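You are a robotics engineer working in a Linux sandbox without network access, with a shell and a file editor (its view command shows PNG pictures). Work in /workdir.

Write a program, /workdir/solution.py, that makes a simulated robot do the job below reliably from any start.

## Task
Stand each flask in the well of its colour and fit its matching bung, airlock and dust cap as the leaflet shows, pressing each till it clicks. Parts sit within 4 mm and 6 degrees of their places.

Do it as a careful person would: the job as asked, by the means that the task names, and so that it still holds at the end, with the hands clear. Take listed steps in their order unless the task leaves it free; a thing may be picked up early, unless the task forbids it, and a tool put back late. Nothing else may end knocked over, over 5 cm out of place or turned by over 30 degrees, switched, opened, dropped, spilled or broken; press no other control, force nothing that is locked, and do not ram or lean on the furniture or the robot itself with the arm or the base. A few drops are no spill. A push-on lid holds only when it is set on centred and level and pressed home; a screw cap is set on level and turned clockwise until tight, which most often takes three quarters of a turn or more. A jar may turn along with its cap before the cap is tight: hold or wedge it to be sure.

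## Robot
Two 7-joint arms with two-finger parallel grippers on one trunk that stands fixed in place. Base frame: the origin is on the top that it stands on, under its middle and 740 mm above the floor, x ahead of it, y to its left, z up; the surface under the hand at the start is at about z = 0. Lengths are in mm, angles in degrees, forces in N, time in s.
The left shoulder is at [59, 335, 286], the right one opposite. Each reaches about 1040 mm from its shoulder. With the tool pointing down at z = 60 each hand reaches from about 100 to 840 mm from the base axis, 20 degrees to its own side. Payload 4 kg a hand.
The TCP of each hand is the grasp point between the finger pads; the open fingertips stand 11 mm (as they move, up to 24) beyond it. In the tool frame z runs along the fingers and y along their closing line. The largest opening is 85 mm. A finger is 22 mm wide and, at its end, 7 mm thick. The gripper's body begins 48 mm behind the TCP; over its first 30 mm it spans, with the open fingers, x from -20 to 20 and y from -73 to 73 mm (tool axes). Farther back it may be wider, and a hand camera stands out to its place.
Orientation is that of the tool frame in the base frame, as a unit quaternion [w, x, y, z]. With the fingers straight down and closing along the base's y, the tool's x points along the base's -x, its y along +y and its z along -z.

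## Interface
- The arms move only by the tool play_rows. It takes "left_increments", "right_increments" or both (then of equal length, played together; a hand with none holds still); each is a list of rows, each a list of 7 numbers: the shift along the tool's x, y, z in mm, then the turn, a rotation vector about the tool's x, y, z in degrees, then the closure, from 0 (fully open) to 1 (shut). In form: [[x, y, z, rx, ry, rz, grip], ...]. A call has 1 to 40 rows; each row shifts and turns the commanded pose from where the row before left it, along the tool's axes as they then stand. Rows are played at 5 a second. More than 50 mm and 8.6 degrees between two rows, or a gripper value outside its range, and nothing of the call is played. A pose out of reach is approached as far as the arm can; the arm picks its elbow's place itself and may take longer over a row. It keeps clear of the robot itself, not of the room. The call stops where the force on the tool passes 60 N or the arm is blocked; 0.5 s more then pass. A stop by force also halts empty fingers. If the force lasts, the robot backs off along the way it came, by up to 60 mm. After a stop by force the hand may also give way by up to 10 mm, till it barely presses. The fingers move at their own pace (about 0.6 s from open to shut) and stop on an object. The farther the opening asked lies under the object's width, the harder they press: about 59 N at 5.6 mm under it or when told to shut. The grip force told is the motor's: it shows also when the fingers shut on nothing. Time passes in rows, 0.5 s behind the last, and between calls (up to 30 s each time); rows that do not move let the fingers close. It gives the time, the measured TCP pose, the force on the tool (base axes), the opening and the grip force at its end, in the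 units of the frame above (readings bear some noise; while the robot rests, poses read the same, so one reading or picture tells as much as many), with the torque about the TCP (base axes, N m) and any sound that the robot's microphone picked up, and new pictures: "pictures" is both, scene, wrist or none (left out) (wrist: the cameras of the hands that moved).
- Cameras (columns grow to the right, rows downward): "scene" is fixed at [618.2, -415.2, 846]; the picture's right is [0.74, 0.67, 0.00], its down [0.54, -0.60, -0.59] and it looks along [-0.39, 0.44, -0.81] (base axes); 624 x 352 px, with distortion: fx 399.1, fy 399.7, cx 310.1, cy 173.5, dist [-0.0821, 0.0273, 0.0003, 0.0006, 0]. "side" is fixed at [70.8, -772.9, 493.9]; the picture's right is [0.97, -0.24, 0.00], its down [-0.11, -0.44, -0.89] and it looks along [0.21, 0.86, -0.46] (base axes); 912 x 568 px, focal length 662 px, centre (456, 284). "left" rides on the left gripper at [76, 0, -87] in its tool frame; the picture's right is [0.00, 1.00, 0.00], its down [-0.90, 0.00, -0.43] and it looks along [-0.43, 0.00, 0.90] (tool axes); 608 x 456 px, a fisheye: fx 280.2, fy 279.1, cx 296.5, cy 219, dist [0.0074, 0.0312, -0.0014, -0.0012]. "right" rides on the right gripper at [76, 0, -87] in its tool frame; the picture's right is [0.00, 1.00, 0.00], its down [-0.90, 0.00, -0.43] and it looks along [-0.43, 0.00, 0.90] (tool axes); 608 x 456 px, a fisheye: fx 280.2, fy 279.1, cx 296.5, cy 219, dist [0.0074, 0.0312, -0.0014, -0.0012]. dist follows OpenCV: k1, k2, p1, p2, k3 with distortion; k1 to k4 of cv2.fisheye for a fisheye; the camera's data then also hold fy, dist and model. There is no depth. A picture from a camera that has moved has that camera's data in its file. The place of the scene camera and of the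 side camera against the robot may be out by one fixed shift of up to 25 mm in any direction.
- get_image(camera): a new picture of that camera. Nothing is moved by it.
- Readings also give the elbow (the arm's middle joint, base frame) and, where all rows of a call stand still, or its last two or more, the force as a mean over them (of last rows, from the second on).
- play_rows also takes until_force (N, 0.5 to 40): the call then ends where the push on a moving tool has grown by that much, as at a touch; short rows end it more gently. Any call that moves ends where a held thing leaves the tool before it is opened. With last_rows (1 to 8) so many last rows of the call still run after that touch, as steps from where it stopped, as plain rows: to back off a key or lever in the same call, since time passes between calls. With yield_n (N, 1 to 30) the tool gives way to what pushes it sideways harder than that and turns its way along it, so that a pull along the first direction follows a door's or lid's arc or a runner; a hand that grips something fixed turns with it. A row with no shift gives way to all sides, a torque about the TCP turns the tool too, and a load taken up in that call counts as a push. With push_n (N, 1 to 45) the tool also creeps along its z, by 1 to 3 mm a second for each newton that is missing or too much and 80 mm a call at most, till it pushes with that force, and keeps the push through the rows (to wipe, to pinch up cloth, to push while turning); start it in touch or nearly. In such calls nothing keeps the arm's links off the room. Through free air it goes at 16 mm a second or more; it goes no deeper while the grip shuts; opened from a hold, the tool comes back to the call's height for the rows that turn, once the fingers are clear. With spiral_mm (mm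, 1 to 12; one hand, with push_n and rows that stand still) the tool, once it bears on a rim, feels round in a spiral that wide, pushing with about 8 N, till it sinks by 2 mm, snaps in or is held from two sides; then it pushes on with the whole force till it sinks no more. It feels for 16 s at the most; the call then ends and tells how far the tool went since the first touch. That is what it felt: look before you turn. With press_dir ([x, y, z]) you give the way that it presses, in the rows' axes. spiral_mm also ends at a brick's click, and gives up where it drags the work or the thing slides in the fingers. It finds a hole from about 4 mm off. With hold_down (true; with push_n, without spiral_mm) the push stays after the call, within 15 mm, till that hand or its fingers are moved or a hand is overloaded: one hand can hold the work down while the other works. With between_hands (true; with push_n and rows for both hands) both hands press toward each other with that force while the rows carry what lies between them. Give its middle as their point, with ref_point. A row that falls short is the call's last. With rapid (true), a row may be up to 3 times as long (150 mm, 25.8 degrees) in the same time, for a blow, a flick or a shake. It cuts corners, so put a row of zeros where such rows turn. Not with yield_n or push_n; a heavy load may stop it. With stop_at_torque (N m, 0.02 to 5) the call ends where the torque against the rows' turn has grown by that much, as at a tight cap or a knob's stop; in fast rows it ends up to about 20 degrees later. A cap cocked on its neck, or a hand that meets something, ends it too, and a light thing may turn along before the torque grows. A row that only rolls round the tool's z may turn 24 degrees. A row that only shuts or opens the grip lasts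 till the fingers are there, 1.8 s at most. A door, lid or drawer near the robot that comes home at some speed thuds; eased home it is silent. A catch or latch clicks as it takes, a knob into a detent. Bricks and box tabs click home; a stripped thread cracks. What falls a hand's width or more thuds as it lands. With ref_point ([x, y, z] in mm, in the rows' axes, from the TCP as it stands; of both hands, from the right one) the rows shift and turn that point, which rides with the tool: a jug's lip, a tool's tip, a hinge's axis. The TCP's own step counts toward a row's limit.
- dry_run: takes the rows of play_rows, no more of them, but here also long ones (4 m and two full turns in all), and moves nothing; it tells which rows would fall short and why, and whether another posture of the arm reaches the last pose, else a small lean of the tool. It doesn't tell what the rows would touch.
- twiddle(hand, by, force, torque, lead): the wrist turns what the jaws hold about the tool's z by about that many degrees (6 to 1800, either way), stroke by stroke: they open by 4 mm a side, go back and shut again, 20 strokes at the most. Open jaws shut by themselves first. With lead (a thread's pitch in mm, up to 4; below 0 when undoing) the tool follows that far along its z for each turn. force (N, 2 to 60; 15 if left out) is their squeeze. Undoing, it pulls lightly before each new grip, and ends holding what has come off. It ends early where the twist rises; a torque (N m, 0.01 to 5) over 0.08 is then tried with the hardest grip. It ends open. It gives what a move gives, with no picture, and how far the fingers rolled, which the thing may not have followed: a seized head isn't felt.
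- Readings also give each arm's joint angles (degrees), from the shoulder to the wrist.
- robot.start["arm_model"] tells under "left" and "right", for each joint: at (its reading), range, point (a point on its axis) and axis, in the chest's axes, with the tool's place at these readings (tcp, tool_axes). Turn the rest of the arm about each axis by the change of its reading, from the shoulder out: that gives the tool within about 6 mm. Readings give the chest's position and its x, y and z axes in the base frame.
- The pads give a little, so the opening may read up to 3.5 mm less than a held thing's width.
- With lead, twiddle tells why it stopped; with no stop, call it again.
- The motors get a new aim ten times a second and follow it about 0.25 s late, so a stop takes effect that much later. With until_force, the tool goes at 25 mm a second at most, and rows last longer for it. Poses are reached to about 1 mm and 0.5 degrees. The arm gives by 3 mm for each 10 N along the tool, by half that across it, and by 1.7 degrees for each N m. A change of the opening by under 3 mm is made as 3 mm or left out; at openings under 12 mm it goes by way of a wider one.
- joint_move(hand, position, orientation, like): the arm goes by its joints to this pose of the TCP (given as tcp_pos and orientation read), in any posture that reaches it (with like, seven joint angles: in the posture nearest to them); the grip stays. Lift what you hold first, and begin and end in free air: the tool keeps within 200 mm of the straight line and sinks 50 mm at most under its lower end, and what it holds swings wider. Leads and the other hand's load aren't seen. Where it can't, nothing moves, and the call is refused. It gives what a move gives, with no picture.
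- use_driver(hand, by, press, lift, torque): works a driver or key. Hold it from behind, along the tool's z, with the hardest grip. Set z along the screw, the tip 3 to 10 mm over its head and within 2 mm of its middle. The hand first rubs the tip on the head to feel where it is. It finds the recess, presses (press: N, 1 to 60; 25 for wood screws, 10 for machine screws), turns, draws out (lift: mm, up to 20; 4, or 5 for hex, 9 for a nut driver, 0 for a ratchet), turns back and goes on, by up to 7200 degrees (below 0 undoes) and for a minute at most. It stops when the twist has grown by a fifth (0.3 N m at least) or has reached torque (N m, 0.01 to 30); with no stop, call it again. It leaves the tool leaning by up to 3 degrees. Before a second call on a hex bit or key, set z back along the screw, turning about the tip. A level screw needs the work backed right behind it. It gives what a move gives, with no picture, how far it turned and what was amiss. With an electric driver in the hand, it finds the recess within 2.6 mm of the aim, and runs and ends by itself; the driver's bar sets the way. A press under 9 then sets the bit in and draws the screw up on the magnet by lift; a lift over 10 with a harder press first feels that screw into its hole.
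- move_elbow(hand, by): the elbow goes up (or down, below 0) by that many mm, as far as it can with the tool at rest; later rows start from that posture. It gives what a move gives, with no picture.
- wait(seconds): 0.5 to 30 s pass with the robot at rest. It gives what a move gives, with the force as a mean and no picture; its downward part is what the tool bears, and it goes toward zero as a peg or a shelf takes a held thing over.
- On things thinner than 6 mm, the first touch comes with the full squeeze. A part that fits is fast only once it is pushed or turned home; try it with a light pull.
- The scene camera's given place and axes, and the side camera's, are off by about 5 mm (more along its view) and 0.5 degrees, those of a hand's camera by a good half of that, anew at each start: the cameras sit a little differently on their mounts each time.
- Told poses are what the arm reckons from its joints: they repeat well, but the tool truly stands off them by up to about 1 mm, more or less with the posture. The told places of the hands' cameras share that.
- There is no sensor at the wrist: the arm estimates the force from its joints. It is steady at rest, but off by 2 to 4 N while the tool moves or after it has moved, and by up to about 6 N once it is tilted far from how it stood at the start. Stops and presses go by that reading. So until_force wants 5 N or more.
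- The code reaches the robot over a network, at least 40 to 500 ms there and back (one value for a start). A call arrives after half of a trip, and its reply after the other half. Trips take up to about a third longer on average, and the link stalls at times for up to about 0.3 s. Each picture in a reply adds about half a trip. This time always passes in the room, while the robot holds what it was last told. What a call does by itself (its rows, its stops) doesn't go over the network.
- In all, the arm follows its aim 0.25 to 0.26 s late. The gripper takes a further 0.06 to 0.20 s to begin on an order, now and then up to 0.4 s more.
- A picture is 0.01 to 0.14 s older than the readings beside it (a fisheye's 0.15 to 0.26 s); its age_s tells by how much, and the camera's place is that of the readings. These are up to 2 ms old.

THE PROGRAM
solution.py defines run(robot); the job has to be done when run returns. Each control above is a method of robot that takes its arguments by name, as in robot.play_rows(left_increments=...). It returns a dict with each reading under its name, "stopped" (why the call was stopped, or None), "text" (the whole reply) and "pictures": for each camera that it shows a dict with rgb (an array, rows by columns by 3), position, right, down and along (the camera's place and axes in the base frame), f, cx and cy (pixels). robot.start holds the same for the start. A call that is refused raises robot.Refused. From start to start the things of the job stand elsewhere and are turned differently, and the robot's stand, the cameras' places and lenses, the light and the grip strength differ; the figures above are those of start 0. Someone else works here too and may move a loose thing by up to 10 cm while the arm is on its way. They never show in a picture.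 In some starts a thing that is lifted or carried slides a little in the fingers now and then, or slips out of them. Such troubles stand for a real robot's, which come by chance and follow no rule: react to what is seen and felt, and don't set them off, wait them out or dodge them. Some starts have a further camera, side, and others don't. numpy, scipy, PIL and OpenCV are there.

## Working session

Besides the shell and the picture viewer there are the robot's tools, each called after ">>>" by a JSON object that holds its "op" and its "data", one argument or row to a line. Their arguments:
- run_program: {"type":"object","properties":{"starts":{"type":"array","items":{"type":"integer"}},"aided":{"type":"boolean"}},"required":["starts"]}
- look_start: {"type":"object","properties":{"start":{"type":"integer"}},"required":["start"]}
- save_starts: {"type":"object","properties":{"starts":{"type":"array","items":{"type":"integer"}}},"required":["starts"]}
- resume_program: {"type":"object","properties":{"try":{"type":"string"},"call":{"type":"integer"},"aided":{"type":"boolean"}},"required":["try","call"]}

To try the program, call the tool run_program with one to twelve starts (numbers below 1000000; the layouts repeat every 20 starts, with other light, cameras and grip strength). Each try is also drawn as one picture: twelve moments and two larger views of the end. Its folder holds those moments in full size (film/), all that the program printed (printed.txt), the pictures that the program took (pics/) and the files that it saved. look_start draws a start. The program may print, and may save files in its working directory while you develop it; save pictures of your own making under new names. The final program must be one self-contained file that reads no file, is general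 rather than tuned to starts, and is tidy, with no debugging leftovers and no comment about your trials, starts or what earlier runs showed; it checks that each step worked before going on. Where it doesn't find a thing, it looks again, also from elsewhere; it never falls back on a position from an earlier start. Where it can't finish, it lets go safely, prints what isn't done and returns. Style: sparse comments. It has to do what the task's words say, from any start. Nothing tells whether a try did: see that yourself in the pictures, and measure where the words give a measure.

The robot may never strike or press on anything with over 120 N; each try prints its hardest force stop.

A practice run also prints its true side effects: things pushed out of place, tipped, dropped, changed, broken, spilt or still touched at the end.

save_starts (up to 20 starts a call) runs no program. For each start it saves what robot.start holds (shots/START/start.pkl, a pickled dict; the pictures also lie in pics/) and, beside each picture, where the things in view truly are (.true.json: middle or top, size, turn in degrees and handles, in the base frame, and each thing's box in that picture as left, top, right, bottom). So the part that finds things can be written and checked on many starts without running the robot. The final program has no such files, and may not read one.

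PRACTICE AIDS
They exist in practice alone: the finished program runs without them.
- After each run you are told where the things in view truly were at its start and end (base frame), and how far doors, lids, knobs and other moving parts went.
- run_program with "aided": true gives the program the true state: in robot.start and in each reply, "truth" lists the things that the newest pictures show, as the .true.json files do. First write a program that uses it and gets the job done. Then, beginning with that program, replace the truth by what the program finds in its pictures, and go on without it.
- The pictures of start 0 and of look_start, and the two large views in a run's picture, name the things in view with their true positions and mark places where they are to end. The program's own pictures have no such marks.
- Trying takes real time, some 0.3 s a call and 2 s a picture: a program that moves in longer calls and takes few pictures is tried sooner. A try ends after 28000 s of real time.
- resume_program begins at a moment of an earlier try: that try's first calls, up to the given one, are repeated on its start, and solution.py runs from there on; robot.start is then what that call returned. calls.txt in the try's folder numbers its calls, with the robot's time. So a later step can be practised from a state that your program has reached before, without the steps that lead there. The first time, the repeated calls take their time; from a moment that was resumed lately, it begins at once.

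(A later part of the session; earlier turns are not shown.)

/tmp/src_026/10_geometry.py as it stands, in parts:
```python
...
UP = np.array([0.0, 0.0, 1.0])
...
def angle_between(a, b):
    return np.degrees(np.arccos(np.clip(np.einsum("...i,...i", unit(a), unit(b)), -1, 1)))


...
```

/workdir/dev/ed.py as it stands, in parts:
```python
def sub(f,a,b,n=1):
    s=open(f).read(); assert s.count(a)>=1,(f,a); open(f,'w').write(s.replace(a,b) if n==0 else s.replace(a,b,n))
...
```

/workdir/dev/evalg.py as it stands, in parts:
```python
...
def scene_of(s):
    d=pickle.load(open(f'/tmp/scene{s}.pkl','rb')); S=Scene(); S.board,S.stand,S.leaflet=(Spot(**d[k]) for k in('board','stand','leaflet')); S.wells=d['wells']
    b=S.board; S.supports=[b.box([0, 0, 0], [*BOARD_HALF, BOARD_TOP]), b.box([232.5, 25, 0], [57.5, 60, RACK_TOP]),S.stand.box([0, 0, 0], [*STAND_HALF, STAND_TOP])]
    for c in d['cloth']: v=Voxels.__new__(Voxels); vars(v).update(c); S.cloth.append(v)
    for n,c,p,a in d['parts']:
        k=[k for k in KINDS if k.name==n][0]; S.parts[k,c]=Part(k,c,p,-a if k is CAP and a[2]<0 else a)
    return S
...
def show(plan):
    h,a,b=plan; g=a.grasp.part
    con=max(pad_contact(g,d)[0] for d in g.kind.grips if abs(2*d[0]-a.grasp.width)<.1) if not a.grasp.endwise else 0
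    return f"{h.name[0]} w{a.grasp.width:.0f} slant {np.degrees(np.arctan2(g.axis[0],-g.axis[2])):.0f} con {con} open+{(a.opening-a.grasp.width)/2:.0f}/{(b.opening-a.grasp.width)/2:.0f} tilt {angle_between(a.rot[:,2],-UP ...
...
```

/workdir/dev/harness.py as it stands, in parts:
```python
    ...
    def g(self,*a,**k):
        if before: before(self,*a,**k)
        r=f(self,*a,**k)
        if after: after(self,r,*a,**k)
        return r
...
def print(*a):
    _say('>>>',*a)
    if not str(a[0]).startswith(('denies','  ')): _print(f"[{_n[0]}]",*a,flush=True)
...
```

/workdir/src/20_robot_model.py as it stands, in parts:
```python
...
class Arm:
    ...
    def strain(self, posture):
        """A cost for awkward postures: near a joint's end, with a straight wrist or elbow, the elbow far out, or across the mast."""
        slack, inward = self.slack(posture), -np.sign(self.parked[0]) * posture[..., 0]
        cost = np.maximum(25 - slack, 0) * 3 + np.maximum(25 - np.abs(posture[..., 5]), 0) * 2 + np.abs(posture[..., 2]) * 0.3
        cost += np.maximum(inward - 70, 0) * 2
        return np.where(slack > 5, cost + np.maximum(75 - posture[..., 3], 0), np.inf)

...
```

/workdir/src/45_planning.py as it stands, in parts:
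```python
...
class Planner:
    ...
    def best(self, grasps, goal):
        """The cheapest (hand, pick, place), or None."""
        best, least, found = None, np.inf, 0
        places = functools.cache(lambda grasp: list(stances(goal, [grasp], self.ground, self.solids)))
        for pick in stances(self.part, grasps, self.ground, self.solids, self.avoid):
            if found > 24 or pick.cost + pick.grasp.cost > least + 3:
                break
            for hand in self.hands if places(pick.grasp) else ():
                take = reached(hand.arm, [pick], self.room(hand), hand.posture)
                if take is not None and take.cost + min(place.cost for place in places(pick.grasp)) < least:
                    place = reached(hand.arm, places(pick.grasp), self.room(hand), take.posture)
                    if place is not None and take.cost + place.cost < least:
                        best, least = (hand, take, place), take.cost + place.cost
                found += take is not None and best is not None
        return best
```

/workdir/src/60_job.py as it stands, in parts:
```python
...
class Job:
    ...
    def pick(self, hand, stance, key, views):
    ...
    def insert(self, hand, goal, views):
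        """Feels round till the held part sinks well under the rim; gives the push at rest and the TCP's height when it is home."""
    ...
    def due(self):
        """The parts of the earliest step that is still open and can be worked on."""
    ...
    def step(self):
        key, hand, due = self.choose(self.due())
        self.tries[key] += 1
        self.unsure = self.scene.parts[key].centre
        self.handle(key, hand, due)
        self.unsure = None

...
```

```bash
cd /workdir && python3 - <<'E'
import sys; sys.path.insert(0,'dev')
from ed import *
sub('src/45_planning.py','if found > 24 or pick.cost','if found > 5 * least - 80 or pick.cost')
sub('src/20_robot_model.py','cost + np.maximum(75 - posture[..., 3], 0), np.inf)','cost + np.maximum(75 - posture[..., 3], 0) ** 2 / 22, np.inf)')
E
cat > dev/evalg2.py <<'E'
"""offline: the whole sequence of choices; prints the awkward ones"""
import sys; sys.path.insert(0,'dev')
from evalg import *
exec(open('src/50_hand.py').read()+open('src/60_job.py').read())
for s in [int(a) for a in sys.argv[1:]]:
    S=scene_of(s); J=Job.__new__(Job); J.scene=S; J.hands=H; J.failed=collections.defaultdict(list); J.tries=collections.Counter(); out=[]
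    J.inspect=lambda *a:[]; J.pick=lambda h,t,k,v:out.append((h,t))
    def fit(h,pl,g,fitted=True):
        p=S.parts[g.key]; t=out[-1][1]
        if not fitted or t.cost>17.5 or pl.cost>19: print(s,'fit ' if fitted else 'MOVE',str(p).ljust(15),p.centre.round().astype(int),'t%.0f'%angle_between(p.axis,UP),show((h,t,pl)),'%.0fs'%(time.time()-t0),flush=True)
        S.parts[g.key]=g; fitted and S.fitted.add(g.key)
    J.fit=fit; J.set_down=lambda h,g,pl:fit(h,pl,g,False)
    while J.due():
        t0=time.time()
        try: J.step()
        except Setback as e: print(s,e); break
E
(OMP_NUM_THREADS=1 timeout 550 python3 dev/evalg2.py $(seq 20 29) > /tmp/g0.txt 2>&1 &) ; OMP_NUM_THREADS=1 timeout 550 python3 dev/evalg2.py $(seq 30 39) > /tmp/g1.txt 2>&1; sleep 20; cut -c1-190 /tmp/g[01].txt
```

```text
20 fit  yellow bung     [157 -14  15] t63 r w31 slant -60 con 9.5 open+8/8 tilt 14/60 cost 10.7 17.1 19.2 q [ 70  29 -15 113  16  52 -87] [ 10  40   0  90 -45  93 -39] 4s
20 MOVE green airlock   [ 303 -356   15] t90 l w60 slant 135 con 0 open+8/8 tilt 30/30 cost 15.8 23.8 19.5 q [ 65  50   0  76 -27  29  47] [ 65  30   0 120  15  58  15] 13s
21 fit  red airlock     [ 301 -383   15] t90 l w30 slant 75 con 12.0 open+5/8 tilt 21/75 cost 9.1 21.8 17.0 q [ 71  57 -15  56  30  52  89] [ -3  50 -30  87 -53  75 127] 2s
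23 MOVE green flask     [102 247  28] t92 r w58 slant -105 con 23.0 open+8/8 tilt 32/20 cost 8.3 19.5 11.9 q [ 74  36   0 107 -63  22 -16] [ 69  41   0  85  12  36 100] 26s
23 MOVE green airlock   [ 410 -226   24] t90 r w60 slant 135 con 0 open+8/8 tilt 0/0 cost 14.7 20.9 18.3 q [ 17  25   0 118   0  37 -27] [ 58  49 -30  77  25  61  -2] 20s
24 MOVE green airlock   [ 356 -213   24] t90 r w9 slant 90 con 13.0 open+5/8 tilt 30/0 cost 14.3 23.3 20.7 q [  16   39    0   97  -11   72 -105] [ 65  55 -30  61  26  70 -93] 22s
25 fit  red bung        [161 146  14] t63 r w31 slant 15 con 8.0 open+8/8 tilt 49/15 cost 9.2 19.6 14.2 q [ 82  60 -45  90  73  96   5] [ 52   6   0 113  15  52 -60] 4s
25 fit  red airlock     [ 207 -316   18] t108 l w30 slant 105 con 15.0 open+5/8 tilt 3/105 cost 10.0 25.6 26.9 q [ 71  67 -30  35  29  85  24] [  93   62    0   96   79  111 -157] 12s
25 fit  yellow airlock  [ 493 -102   15] t90 r w30 slant -60 con 13.5 open+5/8 tilt 33/60 cost 7.8 18.7 14.2 q [  71   40   30  107   25   36 -132] [ 25  40   0  83 -54  89 -52] 3s
26 fit  red bung        [157  59  15] t63 r w31 slant 45 con 8.0 open+8/8 tilt 22/45 cost 10.8 17.7 17.7 q [ 64  44 -45 103  48  71  58] [ -2  37 -30  88 -19  86 129] 4s
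28 fit  green flask     [178 298  54] t0 r w32 slant 0 con 13.0 open+8/8 tilt 0/0 cost 8.7 20.3 11.2 q [ 70  54 -30  42  24  88 -59] [ 50  23   0  92   0  65 -20] 15s
28 MOVE green bung      [148  15  15] t90 r w31 slant -90 con 15.0 open+8/8 tilt 0/0 cost 6.0 12.6 9.6 q [ 65  26 -15 120  11  35 -84] [ 66  25   0 117   0  38 114] 30s
28 fit  green bung      [204  10  24] t90 l w31 slant -75 con 9.0 open+8/8 tilt 21/75 cost 11.6 17.6 23.8 q [ 59  36   0  99  -6  66 122] [ 73  44 -30 114  74 102  17] 2s
28 fit  yellow airlock  [413 -48  24] t90 l w30 slant -105 con 23.0 open+8/8 tilt 15/105 cost 8.3 13.9 19.3 q [ 40  45   0  77 -13  67 -46] [-22  62 -15 119 -61  93  -7] 4s
28 fit  red airlock     [ 410 -276   24] t90 r w30 slant -105 con 11.0 open+8/8 tilt 21/105 cost 10.9 17.8 22.9 q [ -2  34   0 103 -12  62 -70] [-23  69 -30 104 -49  90 -26] 3s
29 fit  yellow flask    [410 442  28] t92 l w58 slant 75 con 22.5 open+8/8 tilt 17/75 cost 9.6 13.5 20.9 q [-31  30   0 111 -19  49 -45] [  68   54  -15  114 -121  -92    4] 2s
29 fit  green flask     [210 328  54] t0 r w32 slant 0 con 13.0 open+8/8 tilt 0/0 cost 6.7 18.9 9.4 q [ 71  61 -30  26  26  96 -26] [ 53  28   0  84   0  68 -68] 5s
29 fit  red bung        [164 176  15] t90 r w31 slant 60 con 9.5 open+8/8 tilt 30/60 cost 10.7 18.4 20.7 q [ 67  61 -60  88  74  90  33] [-11  60 -60  78  -7  87 110] 2s
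30 MOVE green airlock   [ 359 -412   15] t90 r w30 slant -105 con 22.0 open+8/8 tilt 21/15 cost 5.1 9.4 10.3 q [  0  29   0 115  18  53 -16] [ 66  47 -30  81  42  63  71] 9s
31 fit  green flask     [232 359  54] t0 l w32 slant -15 con 13.0 open+8/8 tilt 15/15 cost 12.5 18.2 15.2 q [ -5   1   0 127   3  67   9] [ 31  20   0  98  -8  75 -28] 7s
31 fit  red airlock     [ 355 -316   15] t90 r w30 slant -105 con 22.0 open+8/8 tilt 21/105 cost 8.5 13.8 21.4 q [ 11  31   0 112  10  57 -29] [-10  69 -30 103 -61  86 -23] 2s
32 fit  red bung        [208 334  15] t63 l w31 slant -60 con 9.5 open+5/8 tilt 26/60 cost 10.7 20.7 19.8 q [-10  23   0 133  -2  51  87] [ 21  28   0 117 -76  63 -40] 4s
32 MOVE red airlock     [ 407 -241   24] t90 r w60 slant 135 con 0 open+8/8 tilt 0/0 cost 16.2 22.4 19.9 q [ 15  25   0 119   0  37 -21] [ 58  49 -30  76  25  62  -2] 19s
33 fit  green flask     [109 144  28] t92 r w58 slant 45 con 31.0 open+8/8 tilt 47/45 cost 7.6 18.1 12.7 q [ 86  59 -45  92  71  94  23] [  72   48    0   80   32   87 -144] 2s
34 fit  green flask     [ 61 135  28] t92 r w58 slant 60 con 25.5 open+8/8 tilt 32/60 cost 8.6 17.5 16.2 q [ 78  59 -60  91  68  94  21] [-22  51 -45 119 -35  45 135] 3s
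34 MOVE green airlock   [ 205 -259   24] t90 l w60 slant 135 con 0 open+8/8 tilt 15/30 cost 15.8 27.1 20.2 q [ 70  57   0  52 -13  78 -56] [ 70  28   0 124  12  56  11] 21s
34 fit  green dust cap  [ 233 -343   16] t0 l w37 slant 15 con 8.5 open+8/8 tilt 15/15 cost 9.5 17.7 14.4 q [ 67  53 -15  63  10  51  11] [ 63   9   0 100   9  59 -37] 8s
35 fit  yellow airlock  [ 520 -131   15] t90 r w30 slant 75 con 19.0 open+3/8 tilt 21/75 cost 7.2 18.5 19.3 q [ 12  33   0 107 -34  33 -47] [ 75  44 -30 109 -94 -98  29] 2s
37 fit  red bung        [398 349  15] t90 l w31 slant 60 con 9.5 open+8/8 tilt 30/60 cost 10.7 15.0 20.5 q [-30  33   0 115 -32  53 -34] [ 20  35   0 101 -62  75 135] 2s
37 MOVE yellow airlock  [ 386 -142   24] t90 r w60 slant 135 con 0 open+5/8 tilt 0/0 cost 16.2 25.9 20.4 q [  29   26    0  116    0   38 -135] [ 51  54 -45  74  39  67  -9] 26s
38 fit  green flask     [124  80  27] t92 r w58 slant -60 con 25.0 open+8/8 tilt 35/60 cost 8.8 18.0 15.9 q [  69   58  -60   99   66   94 -141] [ 67  49 -30 113  76  87  17] 4s
38 fit  red airlock     [ 194 -234   24] t90 r w30 slant -105 con 22.0 open+8/8 tilt 21/105 cost 8.5 16.3 20.8 q [ 23  18   0 134  -9  48  35] [-23  69 -30 104 -50  90 -26] 5s
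```

```bash
cd /workdir && ls && wc -l src/*.py && cat build.sh && ls dev runs | head -100
```

```text
a.png
b.png
build.sh
dev
mont.py
pics
runs
shots
solution.py
src
start0
truth.py
   158 src/10_geometry.py
   213 src/20_robot_model.py
   115 src/25_things.py
    79 src/30_vision.py
   197 src/35_fitting.py
   378 src/40_scene.py
   181 src/45_planning.py
   193 src/50_hand.py
   449 src/60_job.py
  1963 total
#!/bin/bash
# build.sh [dev files...]: concatenates src/ (and dev extras) into solution.py; without extras the DEBUG lines are left out
cd /workdir
if [ $# = 0 ]; then cat src/*.py | grep -v "if DEBUG:" > solution.py; else cat src/*.py "$@" > solution.py; fi
python3 -c "import ast;ast.parse(open('solution.py').read())"
dev:
basic.py
cover.py
crops.py
data.py
drop.py
e1.py
e2.py
e3.py
e4.py
e5.py
e6.py
e7.py
e8.py
ed.py
evalcap.py
evalg.py
evalg2.py
evalh.py
evalp.py
exp.py
flip.py
harness.py
hollow.py
kin0.py
lg.py
model0.py
over.py
refus.py
showlog.py
stats.py
t.py
turnover.py
viz.py
wall.py
x2.py

runs:
002_start0
003_start0
004_start0
005_start0
006_start0
007_start21
007_start22
008_start20
008_start23
008_start24
008_start25
008_start26
008_start27
008_start28
008_start29
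008_start30
009_start31
009_start32
009_start33
009_start34
009_start35
009_start36
009_start37
009_start38
009_start39
010_start0
011_start27
012_start0
013_start0
014_start23
014_start27
015_start23
016_start26
016_start39
017_start26
018_start39
019_start22
019_start26
019_start39
020_start21
020_start23
020_start25
020_start26
020_start28
020_start39
021_start23
021_start40
021_start44
021_start49
021_start52
021_start54
021_start57
021_start58
022_start42
022_start47
022_start50
022_start51
022_start53
022_start55
022_start56
022_start64
022_start77
```

```bash
cd /workdir && cat src/10_geometry.py src/20_robot_model.py src/25_things.py
```

```text
"""Stands three flasks in their wells and fits each with its bung, airlock and dust cap.

Lengths are in mm, forces in N; angles are in degrees unless a name says otherwise.
"""
import collections
import contextlib
import functools
import itertools
from dataclasses import dataclass, replace

import cv2
import numpy as np
from scipy import ndimage, optimize
from scipy.spatial.transform import Rotation

UP = np.array([0.0, 0.0, 1.0])


# ---------------------------------------------------------------- geometry

def norm(v):
    return np.sqrt(np.einsum("...i,...i", v, v))


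def unit(v):
    v = np.asarray(v, float)
    return v / np.maximum(norm(v), 1e-12)[..., None]


def turn(axis, degrees):
    """Rotation matrices about the x (0), y (1) or z (2) axis."""
    a = np.radians(np.asarray(degrees, float))
    i, j = (axis + 1) % 3, (axis + 2) % 3
    m = np.zeros(a.shape + (3, 3))
    m[..., axis, axis] = 1
    m[..., i, i] = m[..., j, j] = np.cos(a)
    m[..., j, i] = np.sin(a)
    m[..., i, j] = -np.sin(a)
    return m


def rotvec(radians):
    return Rotation.from_rotvec(radians).as_matrix()


def apply(rot, v):
    return np.einsum("...ij,...j->...i", rot, v)


def transposed(rot):
    return np.swapaxes(rot, -1, -2)


def heading(yaw, tilt=90.0):
    return (turn(2, yaw) @ turn(1, tilt))[..., 2]


def angle_between(a, b):
    return np.degrees(np.arccos(np.clip(np.einsum("...i,...i", unit(a), unit(b)), -1, 1)))


def yaw_of(v):
    return np.degrees(np.arctan2(v[..., 1], v[..., 0]))


def frame_along(axis):
    """Axes whose z is the given one and whose y is level."""
    return turn(2, yaw_of(axis)) @ turn(1, angle_between(axis, UP))


def least_turn(start, end):
    return rotvec(unit(np.cross(start, end)) * np.radians(angle_between(start, end)))


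def tool_down(yaw=0.0, lean=0.0):
    """Fingers down; at yaw 0 the camera is on the robot's side, and a lean points the fingers away from it."""
    return turn(2, yaw) @ turn(1, 180.0 - np.asarray(lean, float))


def grid(*ranges):
    return np.stack(np.meshgrid(*ranges, indexing="ij"), -1).reshape(-1, len(ranges)).astype(float)


def box_distance(excess):
    return norm(np.maximum(excess, 0)) + np.minimum(excess.max(-1), 0)


class Box:
    def __init__(self, centre, half, rot=np.eye(3)):
        self.centre, self.half, self.rot = np.array(centre, float), np.array(half, float), rot
        self.reach = norm(self.half)

    def distance(self, points):
        return box_distance(np.abs((points - self.centre) @ self.rot) - self.half)


class Wedge(Box):
    """A box less what lies above its diagonal, which rises along its own y."""

    def distance(self, points):
        local = (points - self.centre) @ self.rot
        above = local @ unit([0, -self.half[2], self.half[1]])
        return np.maximum(box_distance(np.abs(local) - self.half), above)


class Cylinder:
    def __init__(self, start, end, radius):
        start, end = np.array(start, float), np.array(end, float)
        self.centre, self.axis = (start + end) / 2, unit(end - start)
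        self.half, self.radius = norm(end - start) / 2, radius
        self.reach = np.hypot(self.half, radius)

    def distance(self, points):
        offset = points - self.centre
        along = offset @ self.axis
        across = np.sqrt(np.maximum(np.einsum("...i,...i", offset, offset) - along ** 2, 0)) - self.radius
        along = np.abs(along) - self.half
        return np.hypot(np.maximum(along, 0), np.maximum(across, 0)) + np.minimum(np.maximum(along, across), 0)


class Balls:
    def __init__(self, centres, radii):
        self.centres, self.radii = centres, radii
        self.centre = centres.mean(0)
        self.reach = (norm(centres - self.centre) + radii).max()

    def distance(self, points):
        square = (points ** 2).sum(-1)[..., None] - 2 * points @ self.centres.T + (self.centres ** 2).sum(-1)
        return (np.sqrt(np.maximum(square, 0)) - self.radii).min(-1)


class Voxels:
    def __init__(self, points, step):
        self.step, self.corner = step, points.min(0) - 15 * step
        cells = np.round((points - self.corner) / step).astype(int)
        empty = np.ones(cells.max(0) + 16, bool)
        empty[tuple(cells.T)] = False
        self.field = step * (ndimage.distance_transform_edt(empty) - ndimage.distance_transform_edt(~empty))
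        self.centre = points.mean(0)
        self.reach = norm(points - self.centre).max()

    def distance(self, points):
        return ndimage.map_coordinates(self.field, np.moveaxis((points - self.corner) / self.step, -1, 0), order=1, mode="nearest")


def clearance(solids, centres, radii, most=40.0, table=0.0):
    """Least gap of each set of balls (..., n, 3) to the solids and the table, capped at most."""
    gaps = np.minimum(centres[..., 2] - radii - table, most).reshape(-1)
    points = centres.reshape(-1, 3)
    radii = np.broadcast_to(radii, centres.shape[:-1]).reshape(-1)
    square = np.einsum("ij,ij->i", points, points)
    for solid in solids:
        away = square - 2 * points @ solid.centre + solid.centre @ solid.centre
        near = np.flatnonzero(away < (solid.reach + radii + most) ** 2)
        gaps[near] = np.minimum(gaps[near], solid.distance(points[near]) - radii[near])
    return gaps.reshape(centres.shape[:-1]).min(-1)


# ---------------------------------------------------------------- the robot's body

PAD_LENGTH, PAD_HALF_WIDTH, FULL_OPENING = 37.5, 11.0, 85.0
CAMERA_IN_TOOL = np.array([76.0, 0.0, -87.0])
MAST = [
    Cylinder([0, 0, 0], [0, 0, 46], 47),
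    Box([0, 0, 62], [42, 32, 18]),
    Box([-5, 0, 93], [80, 25, 13]),
    Cylinder([-5, 0, 90], [-260, 0, 900], 27),
    Cylinder([-60, 0, 580], [-60, 0, 1100], 120),
]
MAST_BERTH = 34.0   # the robot keeps its links this much farther from the mast


def fingertip_reach(opening):
    """How far the fingertips stand beyond the TCP."""
    return np.sqrt(57.5 ** 2 - (np.asarray(opening) / 2 - 5.7) ** 2) - 33.0


def finger_balls(opening):
    """Both fingers with their links, as balls (x, y, z, radius) in the tool frame."""
    face, tip = opening / 2, fingertip_reach(opening)
    balls = []
    for x in (-10, -3.5, 3.5, 10):
        balls += [(x, face + 1, tip - z, 1) for z in (1, 7, 14, 21, 28, 36)] + [(x, face + 6, tip - z, 1) for z in (1, 7)]
    balls += [(x, face + 10.5, tip - z, 3) for x in (-5, 0, 5) for z in (9, 15, 21, 27, 34)]
    knuckle, root = np.array([face + 26, tip - 51]), np.array([55 + 7 * min(1, opening / 60), -63.5 - 0.28 * opening])
    for x in (-6.5, 6.5):
        balls += [(x, face + 9, tip - 42, 7), (x, face + 17, tip - 48, 7)]
        balls += [(x, *(knuckle + share * (root - knuckle)), 7.5) for share in (0, 0.25, 0.5, 0.75, 1)]
    for x, share in itertools.product((-12, 12), (0.0, 0.3, 0.6)):
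        balls.append((x, face + 7 + share * (6 - face), tip - 45 - share * (tip + 32), 7.5))
    balls = np.array(balls, float)
    return np.vstack([balls, balls * [1, -1, 1, 1]])


BODY_BALLS = np.array(
    [(0, y, -64, 18) for y in (-20, 0, 20)] + [(0, y, -84, 21) for y in (-24, 0, 24)]
    + [(20 * np.cos(a), 20 * np.sin(a), -111, 19) for a in np.arange(8) * np.pi / 4]
    + [(0, 0, z, 41) for z in (-135, -165, -195, -225)] + [(0, 0, -265, 52), (0, 0, -310, 60)]
    + [(-44, y, z, 15) for y in (-7, 7) for z in (-89, -109)]
    + [(82, 0, -97, 21), (54, 0, -113, 12)] + [(x, y, -151, 20) for x, y in ((66, -30), (66, 0), (66, 30), (44, -22), (44, 22))],
    float)


@functools.lru_cache(64)
def tool_balls(opening):
    return np.vstack([finger_balls(opening), BODY_BALLS])


def rough_tool_balls(opening):
    tip = fingertip_reach(opening)
    finger = [(opening / 2 + 5, tip - 9, 15), (opening / 2 + 6, tip - 28, 15), (opening / 2 + 17, tip - 50, 22), (50, -72, 27)]
    return np.vstack([BODY_BALLS, [(0, side * y, z, radius) for side in (-1, 1) for y, z, radius in finger]])


def placed(balls, position, rot):
    """Centres of balls that ride with poses (...,), as (..., n, 3)."""
    return position[..., None, :] + balls[:, :3] @ transposed(rot)


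class Arm:
    """Kinematics of one arm. A posture is seven joint angles; the third one picks the elbow's place."""

    LINK_RADII = np.array([56, 54, 54, 58, 68, 52, 48, 48], float)

    def __init__(self, model, chest):
        points = np.vstack([model["point"], model["tcp"]]) + chest
        axes = unit(model["axis"])
        for i, angle in enumerate(model["at"]):
            back = rotvec(-np.radians(angle) * axes[i])
            points[i + 1:] = points[i] + (points[i + 1:] - points[i]) @ back.T
            axes[i + 1:] = axes[i + 1:] @ back.T
        self.sign = np.sign(axes[:, 1] + axes[:, 2])
        self.low, self.high = np.array(model["range"]).T
        self.shoulder = np.array([*points[0, :2], points[1, 2]])
        self.upper = np.array([0, points[2, 1] - points[0, 1], points[3, 2] - points[1, 2]])
        self.fore = np.array([0, points[4, 1] - points[2, 1], points[5, 2] - points[3, 2]])
        self.hand = points[7, 2] - points[5, 2]
        self.side = np.sign(self.shoulder[1])
        self.parked = np.array([20 * self.side * self.sign[0], -25, 0, 70, 0, 100, 0])
        self.random = np.random.default_rng(0)
        self.column = self.trunk(0)

    def trunk(self, margin):
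        foot = self.shoulder * [1, 1, 0]
        return [Cylinder(foot, foot + 240 * UP, 47.5 + margin), Balls(self.shoulder[None], np.array([70.0 + margin]))]

    def forward(self, posture):
        """TCP, tool axes, elbow and wrist."""
        q = np.moveaxis(np.asarray(posture) * self.sign, -1, 0)
        rot = turn(2, q[0]) @ turn(1, q[1])
        elbow = self.shoulder + apply(rot, self.upper)
        rot = rot @ turn(2, q[2]) @ turn(1, q[3])
        wrist = elbow + apply(rot, self.fore)
        rot = rot @ turn(2, q[4]) @ turn(1, q[5]) @ turn(2, q[6] + 180)
        return wrist + self.hand * rot[..., 2], rot, elbow, wrist

    def inverse(self, position, rot, swivel, flip):
        """Postures with the elbow up; flip (+1 or -1) is the side to which the wrist bends. NaN out of reach."""
        goal = position - self.hand * rot[..., 2] - self.shoulder
        q3 = np.radians(swivel * self.sign[2])
        (_, o1, l1), (_, o2, l2) = self.upper, self.fore
        a, b = 2 * l1 * l2, 2 * o1 * l2 * np.sin(q3)
        c = norm(goal) ** 2 - o1 ** 2 - o2 ** 2 - l1 ** 2 - l2 ** 2 - 2 * o1 * o2 * np.cos(q3)
        with np.errstate(invalid="ignore"):
            q3, q4 = np.broadcast_arrays(np.degrees(q3), np.degrees(np.arctan2(b, a) + np.arccos(c / np.hypot(a, b))))
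            bend = turn(2, q3) @ turn(1, q4)
            v = self.upper + apply(bend, self.fore)
            ahead = np.sqrt(goal[..., 0] ** 2 + goal[..., 1] ** 2 - v[..., 1] ** 2)
        q1 = np.degrees(np.arctan2(goal[..., 1], goal[..., 0]) - np.arctan2(v[..., 1], ahead))
        q2 = np.degrees(np.arctan2(ahead, goal[..., 2]) - np.arctan2(v[..., 0], v[..., 2]))
        w = transposed(turn(2, q1) @ turn(1, q2) @ bend) @ rot
        q5 = np.degrees(np.arctan2(flip * w[..., 1, 2], flip * w[..., 0, 2]))
        q6 = flip * np.degrees(np.arccos(np.clip(w[..., 2, 2], -1, 1)))
        q7 = np.degrees(np.arctan2(flip * w[..., 2, 1], -flip * w[..., 2, 0])) - 180
        posture = np.stack(np.broadcast_arrays(q1, q2, q3, q4, q5, q6, q7), -1) * self.sign
        return (posture + 180) % 360 - 180

    def slack(self, posture):
        """How far a posture is from the nearest joint's end."""
        return np.nan_to_num(np.minimum(posture - self.low, self.high - posture).min(-1), nan=-999)

    def link_centres(self, elbow, wrist):
        upper = [self.shoulder + s * (elbow - self.shoulder) for s in (0.25, 0.45, 0.65, 0.83, 1.0)]
        return np.stack(upper + [elbow + s * (wrist - elbow) for s in (0.28, 0.52, 0.76)], -2)

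    def solids(self, posture, balls, margin=0.0):
        """The arm, and the balls that ride with its tool."""
        position, rot, elbow, wrist = self.forward(posture)
        return [Balls(self.link_centres(elbow, wrist), self.LINK_RADII + margin), Balls(placed(balls, position, rot), balls[:, 3] + margin)]

    def gap(self, posture, solids, balls):
        """Least gap of the arm, and of the balls that ride with its tool, to the solids and to the arm itself."""
        position, rot, elbow, wrist = self.forward(posture)
        tool, links = placed(balls, position, rot), self.link_centres(elbow, wrist)
        to_upper_arm = norm(tool[..., None, :] - links[..., None, :4, :]) - self.LINK_RADII[:4] - balls[:, 3:]
        return np.min([clearance(solids + self.column, tool, balls[:, 3]),
                       clearance(solids, links, self.LINK_RADII) - 10,
                       clearance(MAST[:-1], links, self.LINK_RADII + MAST_BERTH, table=-np.inf),
                       to_upper_arm.min((-1, -2))], axis=0)

    def postures(self, position, rot):
        """All tried ways to reach poses (...,), as (..., ways, 7)."""
        swivel, flip = grid(np.arange(-75, 76, 15), (1, -1)).T
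        return self.inverse(position[..., None, :], rot[..., None, :, :], swivel, flip)

    def strain(self, posture):
        """A cost for awkward postures: near a joint's end, with a straight wrist or elbow, the elbow far out, or across the mast."""
        slack, inward = self.slack(posture), -np.sign(self.parked[0]) * posture[..., 0]
        cost = np.maximum(25 - slack, 0) * 3 + np.maximum(25 - np.abs(posture[..., 5]), 0) * 2 + np.abs(posture[..., 2]) * 0.3
        cost += np.maximum(inward - 70, 0) * 2
        return np.where(slack > 5, cost + np.maximum(75 - posture[..., 3], 0) ** 2 / 22, np.inf)

    def shifted(self, posture, shifts):
        position, rot = self.forward(posture)[:2]
        return self.inverse(position + shifts, rot, posture[2], np.sign(posture[5]))

    def route(self, start, goal, solids, balls, margin=14.0):
        """Postures to pass on a clear way from start to goal, or None."""
        ends = self.gap(np.array([start, goal]), solids, balls)

        def clear(a, b):
            steps = np.linspace(a, b, int(np.abs(b - a).max() / 2) + 2)
            near_ends = [gap - 1 + 0.4 * np.abs(steps - end).max(-1) for gap, end in zip(ends, (start, goal))]
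            needed = np.minimum(np.minimum(*near_ends), margin)
            return all((self.gap(steps[part], solids, balls) >= needed[part]).all()
                       for part in (slice(None, 0, -5), slice(None)))

        def exits(end):
            return [[end]] + [[end, q] for q in self.shifted(end, np.outer((60, 130, 220), UP))
                              if self.slack(q) > 3 and np.abs(q - end).max() < 70 and clear(end, q)]

        def duration(path):
            return sum(np.abs(b - a).max() + 15 for a, b in zip(path, path[1:]))

        if clear(start, goal):
            return [goal]
        trees = exits(start), exits(goal)
        for out, back in sorted(itertools.product(*trees), key=lambda pair: duration(pair[0] + pair[1][::-1]))[1:]:
            if clear(out[-1], back[-1]):
                return out[1:] + back[::-1]
        path = self.join(trees, clear)
        if path is None:
            return None
        short, last = [], 0
        while last < len(path) - 1:
            last = next(i for i in range(len(path) - 1, last, -1) if i == last + 1 or clear(path[last], path[i]))
            short.append(path[last])
        return short

    def join(self, trees, clear):
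        """Grows two trees of paths at random till they meet; gives the path from root to root, or None."""
        roots = np.array([tree[0][0] for tree in trees] + [[*self.parked[:4], *trees[0][0][0][4:]]])
        spread, weights = np.array([35, 15, 30, 20, 50, 50, 40]), np.array([1, 1.2, 0.6, 1, 0.4, 0.5, 0.2])
        low, high = np.maximum(roots.min(0) - spread, self.low + 8), np.minimum(roots.max(0) + spread, self.high - 8)

        def nearest(tree, posture):
            return tree[norm((np.array([path[-1] for path in tree]) - posture) * weights).argmin()]

        for count in range(1500):
            grown, other = trees[count % 2], trees[1 - count % 2]
            aim = self.random.uniform(low, high)
            path = nearest(grown, aim)
            step = path[-1] + (aim - path[-1]) * min(1, self.random.uniform(8, 45) / norm((aim - path[-1]) * weights))
            if clear(path[-1], step):
                grown.append(path + [step])
                mate = nearest(other, step)
                if clear(step, mate[-1]):
                    return mate + grown[-1][::-1] if count % 2 else grown[-1] + mate[::-1]
        return None


# ---------------------------------------------------------------- the things of the job

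COLOURS = ("yellow", "green", "red")
BOARD_TOP, RACK_TOP, STAND_TOP = 9.0, 26.0, 45.0
WELL_PITCH, WELL_RADIUS, MARK_OFFSET, MARK_HALF = 88.0, 29.6, -38.0, np.array([31.0, 5.0])
BOARD_HALF, STAND_HALF = np.array([310.0, 130.0]), np.array([135.0, 45.0])
LEAFLET_HALF_WIDTH, LEAFLET_RUN, LEAFLET_HEIGHT = 210.0, 140.0, 265.0


@dataclass(frozen=True, eq=False)
class Kind:
    """A round part. Heights run along its axis from the end that goes in; discs are (radius, from, to)."""
    name: str
    length: float
    middle: float
    body: tuple      # discs that bound it
    painted: tuple   # discs that show its colour
    grips: tuple     # discs that the fingers may take
    rims: tuple      # circles (radius, height) that show as edges
    flanks: tuple    # pairs of circles between which its side shows as an edge
    rests: tuple     # (tilt, height of its middle) in which it lies still
    seat: float      # z of its lower end when fitted
    entry: float     # how deep it goes in

    @property
    def extent(self):
        return max(np.hypot(radius, end - self.middle) for radius, *ends in self.painted for end in ends)

    def hang(self, rise):
        """How far its lowest point lies under its middle when the axis has this z."""
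        return np.max([radius * np.sqrt(np.maximum(1 - rise ** 2, 0)) + (self.middle - end) * rise
                       for radius, *ends in self.body for end in ends], axis=0)


FLASK = Kind(
    "flask", length=122, middle=45, seat=27, entry=18, rests=((0, 45), (92, 28)),
    body=((29.2, 0, 78), (26.5, 78, 92), (21, 92, 103), (16, 103, 122)),
    painted=((25.3, 4, 84.5), (29.3, 27, 67.5)), grips=((16, 103, 122), (29, 6, 72)),
    rims=((24.8, 84.5), (29.3, 67.5), (29.3, 60), (29.3, 34.5), (29.3, 27), (25.5, 4), (16, 122), (11, 122)),
    flanks=(((29, 2), (29, 27)), ((29.3, 27), (29.3, 67.5)), ((26, 70), (24.8, 84.5)), ((26, 5), (26, 27)),
            ((26, 88), (16, 103)), ((16, 103), (16, 122))))
BUNG = Kind(
    "bung", length=27, middle=15, seat=137, entry=12, rests=((0, 15), (63, 14.7), (90, 15.5), (180, 12)),
    body=((9.5, 0, 3), (11, 3, 12), (15.5, 12, 27)), painted=((10.5, 0, 12), (15.5, 12, 27)), grips=((15.5, 12, 27),),
    rims=((15.5, 27), (5, 27), (15.5, 12), (9.5, 0), (5, 0)), flanks=(((15.5, 12), (15.5, 27)), ((11, 3), (11, 12))))
AIRLOCK = Kind(
    "airlock", length=60, middle=37, seat=148, entry=16, rests=((90, 15), (180, 23)),
    body=((4.5, 0, 16), (15, 18, 60)), painted=((4.5, 0, 16), (10.5, 16, 21), (12.5, 18.5, 21), (14.6, 21, 60)),
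    grips=((15, 21, 60), (4.5, 0, 16)), rims=((14.6, 60), (14.6, 21), (10, 16), (3.5, 0)), flanks=(((14.6, 21), (14.6, 60)), ((4.5, 2), (4.5, 16))))
CAP = Kind(
    "dust cap", length=14, middle=7, seat=199, entry=9, rests=((0, 7), (90, 18.5), (180, 7)),
    body=((18.5, 0, 14),), painted=((18.5, 0, 12.5), (17, 12.5, 14)), grips=((18.5, 0, 14),),
    rims=((17, 14), (18.5, 12.5), (18.5, 0), (15.5, 0)), flanks=(((18.5, 0), (18.5, 12.5)),))
KINDS = (FLASK, BUNG, AIRLOCK, CAP)


@dataclass(frozen=True, eq=False)
class Part:
    kind: Kind
    colour: str
    centre: np.ndarray
    axis: np.ndarray

    key = property(lambda self: (self.kind, self.colour))

    def __str__(self):
        return f"{self.colour} {self.kind.name}"

    def at(self, height):
        """The point of its axis at this height over its lower end."""
        return self.centre + np.multiply.outer(np.asarray(height) - self.kind.middle, self.axis)

    def moved(self, position, rot):
        return replace(self, centre=position + rot @ self.centre, axis=rot @ self.axis)

    def seen_from(self, position, rot):
        return self.moved(-position @ rot, rot.T)

    def reversed(self):
        return replace(self, axis=-self.axis)

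    def solids(self, shrink=0.0):
        return [Cylinder(self.at(low), self.at(high), radius - shrink) for radius, low, high in self.kind.body]

    def balls(self):
        """Balls that cover it."""
        return np.array([(*self.at(height), 1.15 * radius) for radius, low, high in self.kind.body
                         for height in np.linspace(low, high, int((high - low) / radius) + 2)])

    def skin(self):
        """Points all over its surface."""
        ring = heading(np.arange(0, 360, 22.5)) @ frame_along(self.axis).T
        return np.vstack([self.at(height) + radius * ring for radius, low, high in self.kind.body
                          for height in np.linspace(low, high, int((high - low) / 12) + 2)])


@dataclass(frozen=True)
class Spot:
    """Where something lies on the table."""
    x: float
    y: float
    yaw: float

    rot = property(lambda self: turn(2, self.yaw))

    def point(self, local):
        return np.asarray(local, float) @ self.rot.T + [self.x, self.y, 0]

    def local(self, points):
        return (points - [self.x, self.y, 0]) @ self.rot

    def box(self, centre, half):
        return Box(self.point(centre), half, self.rot)
```

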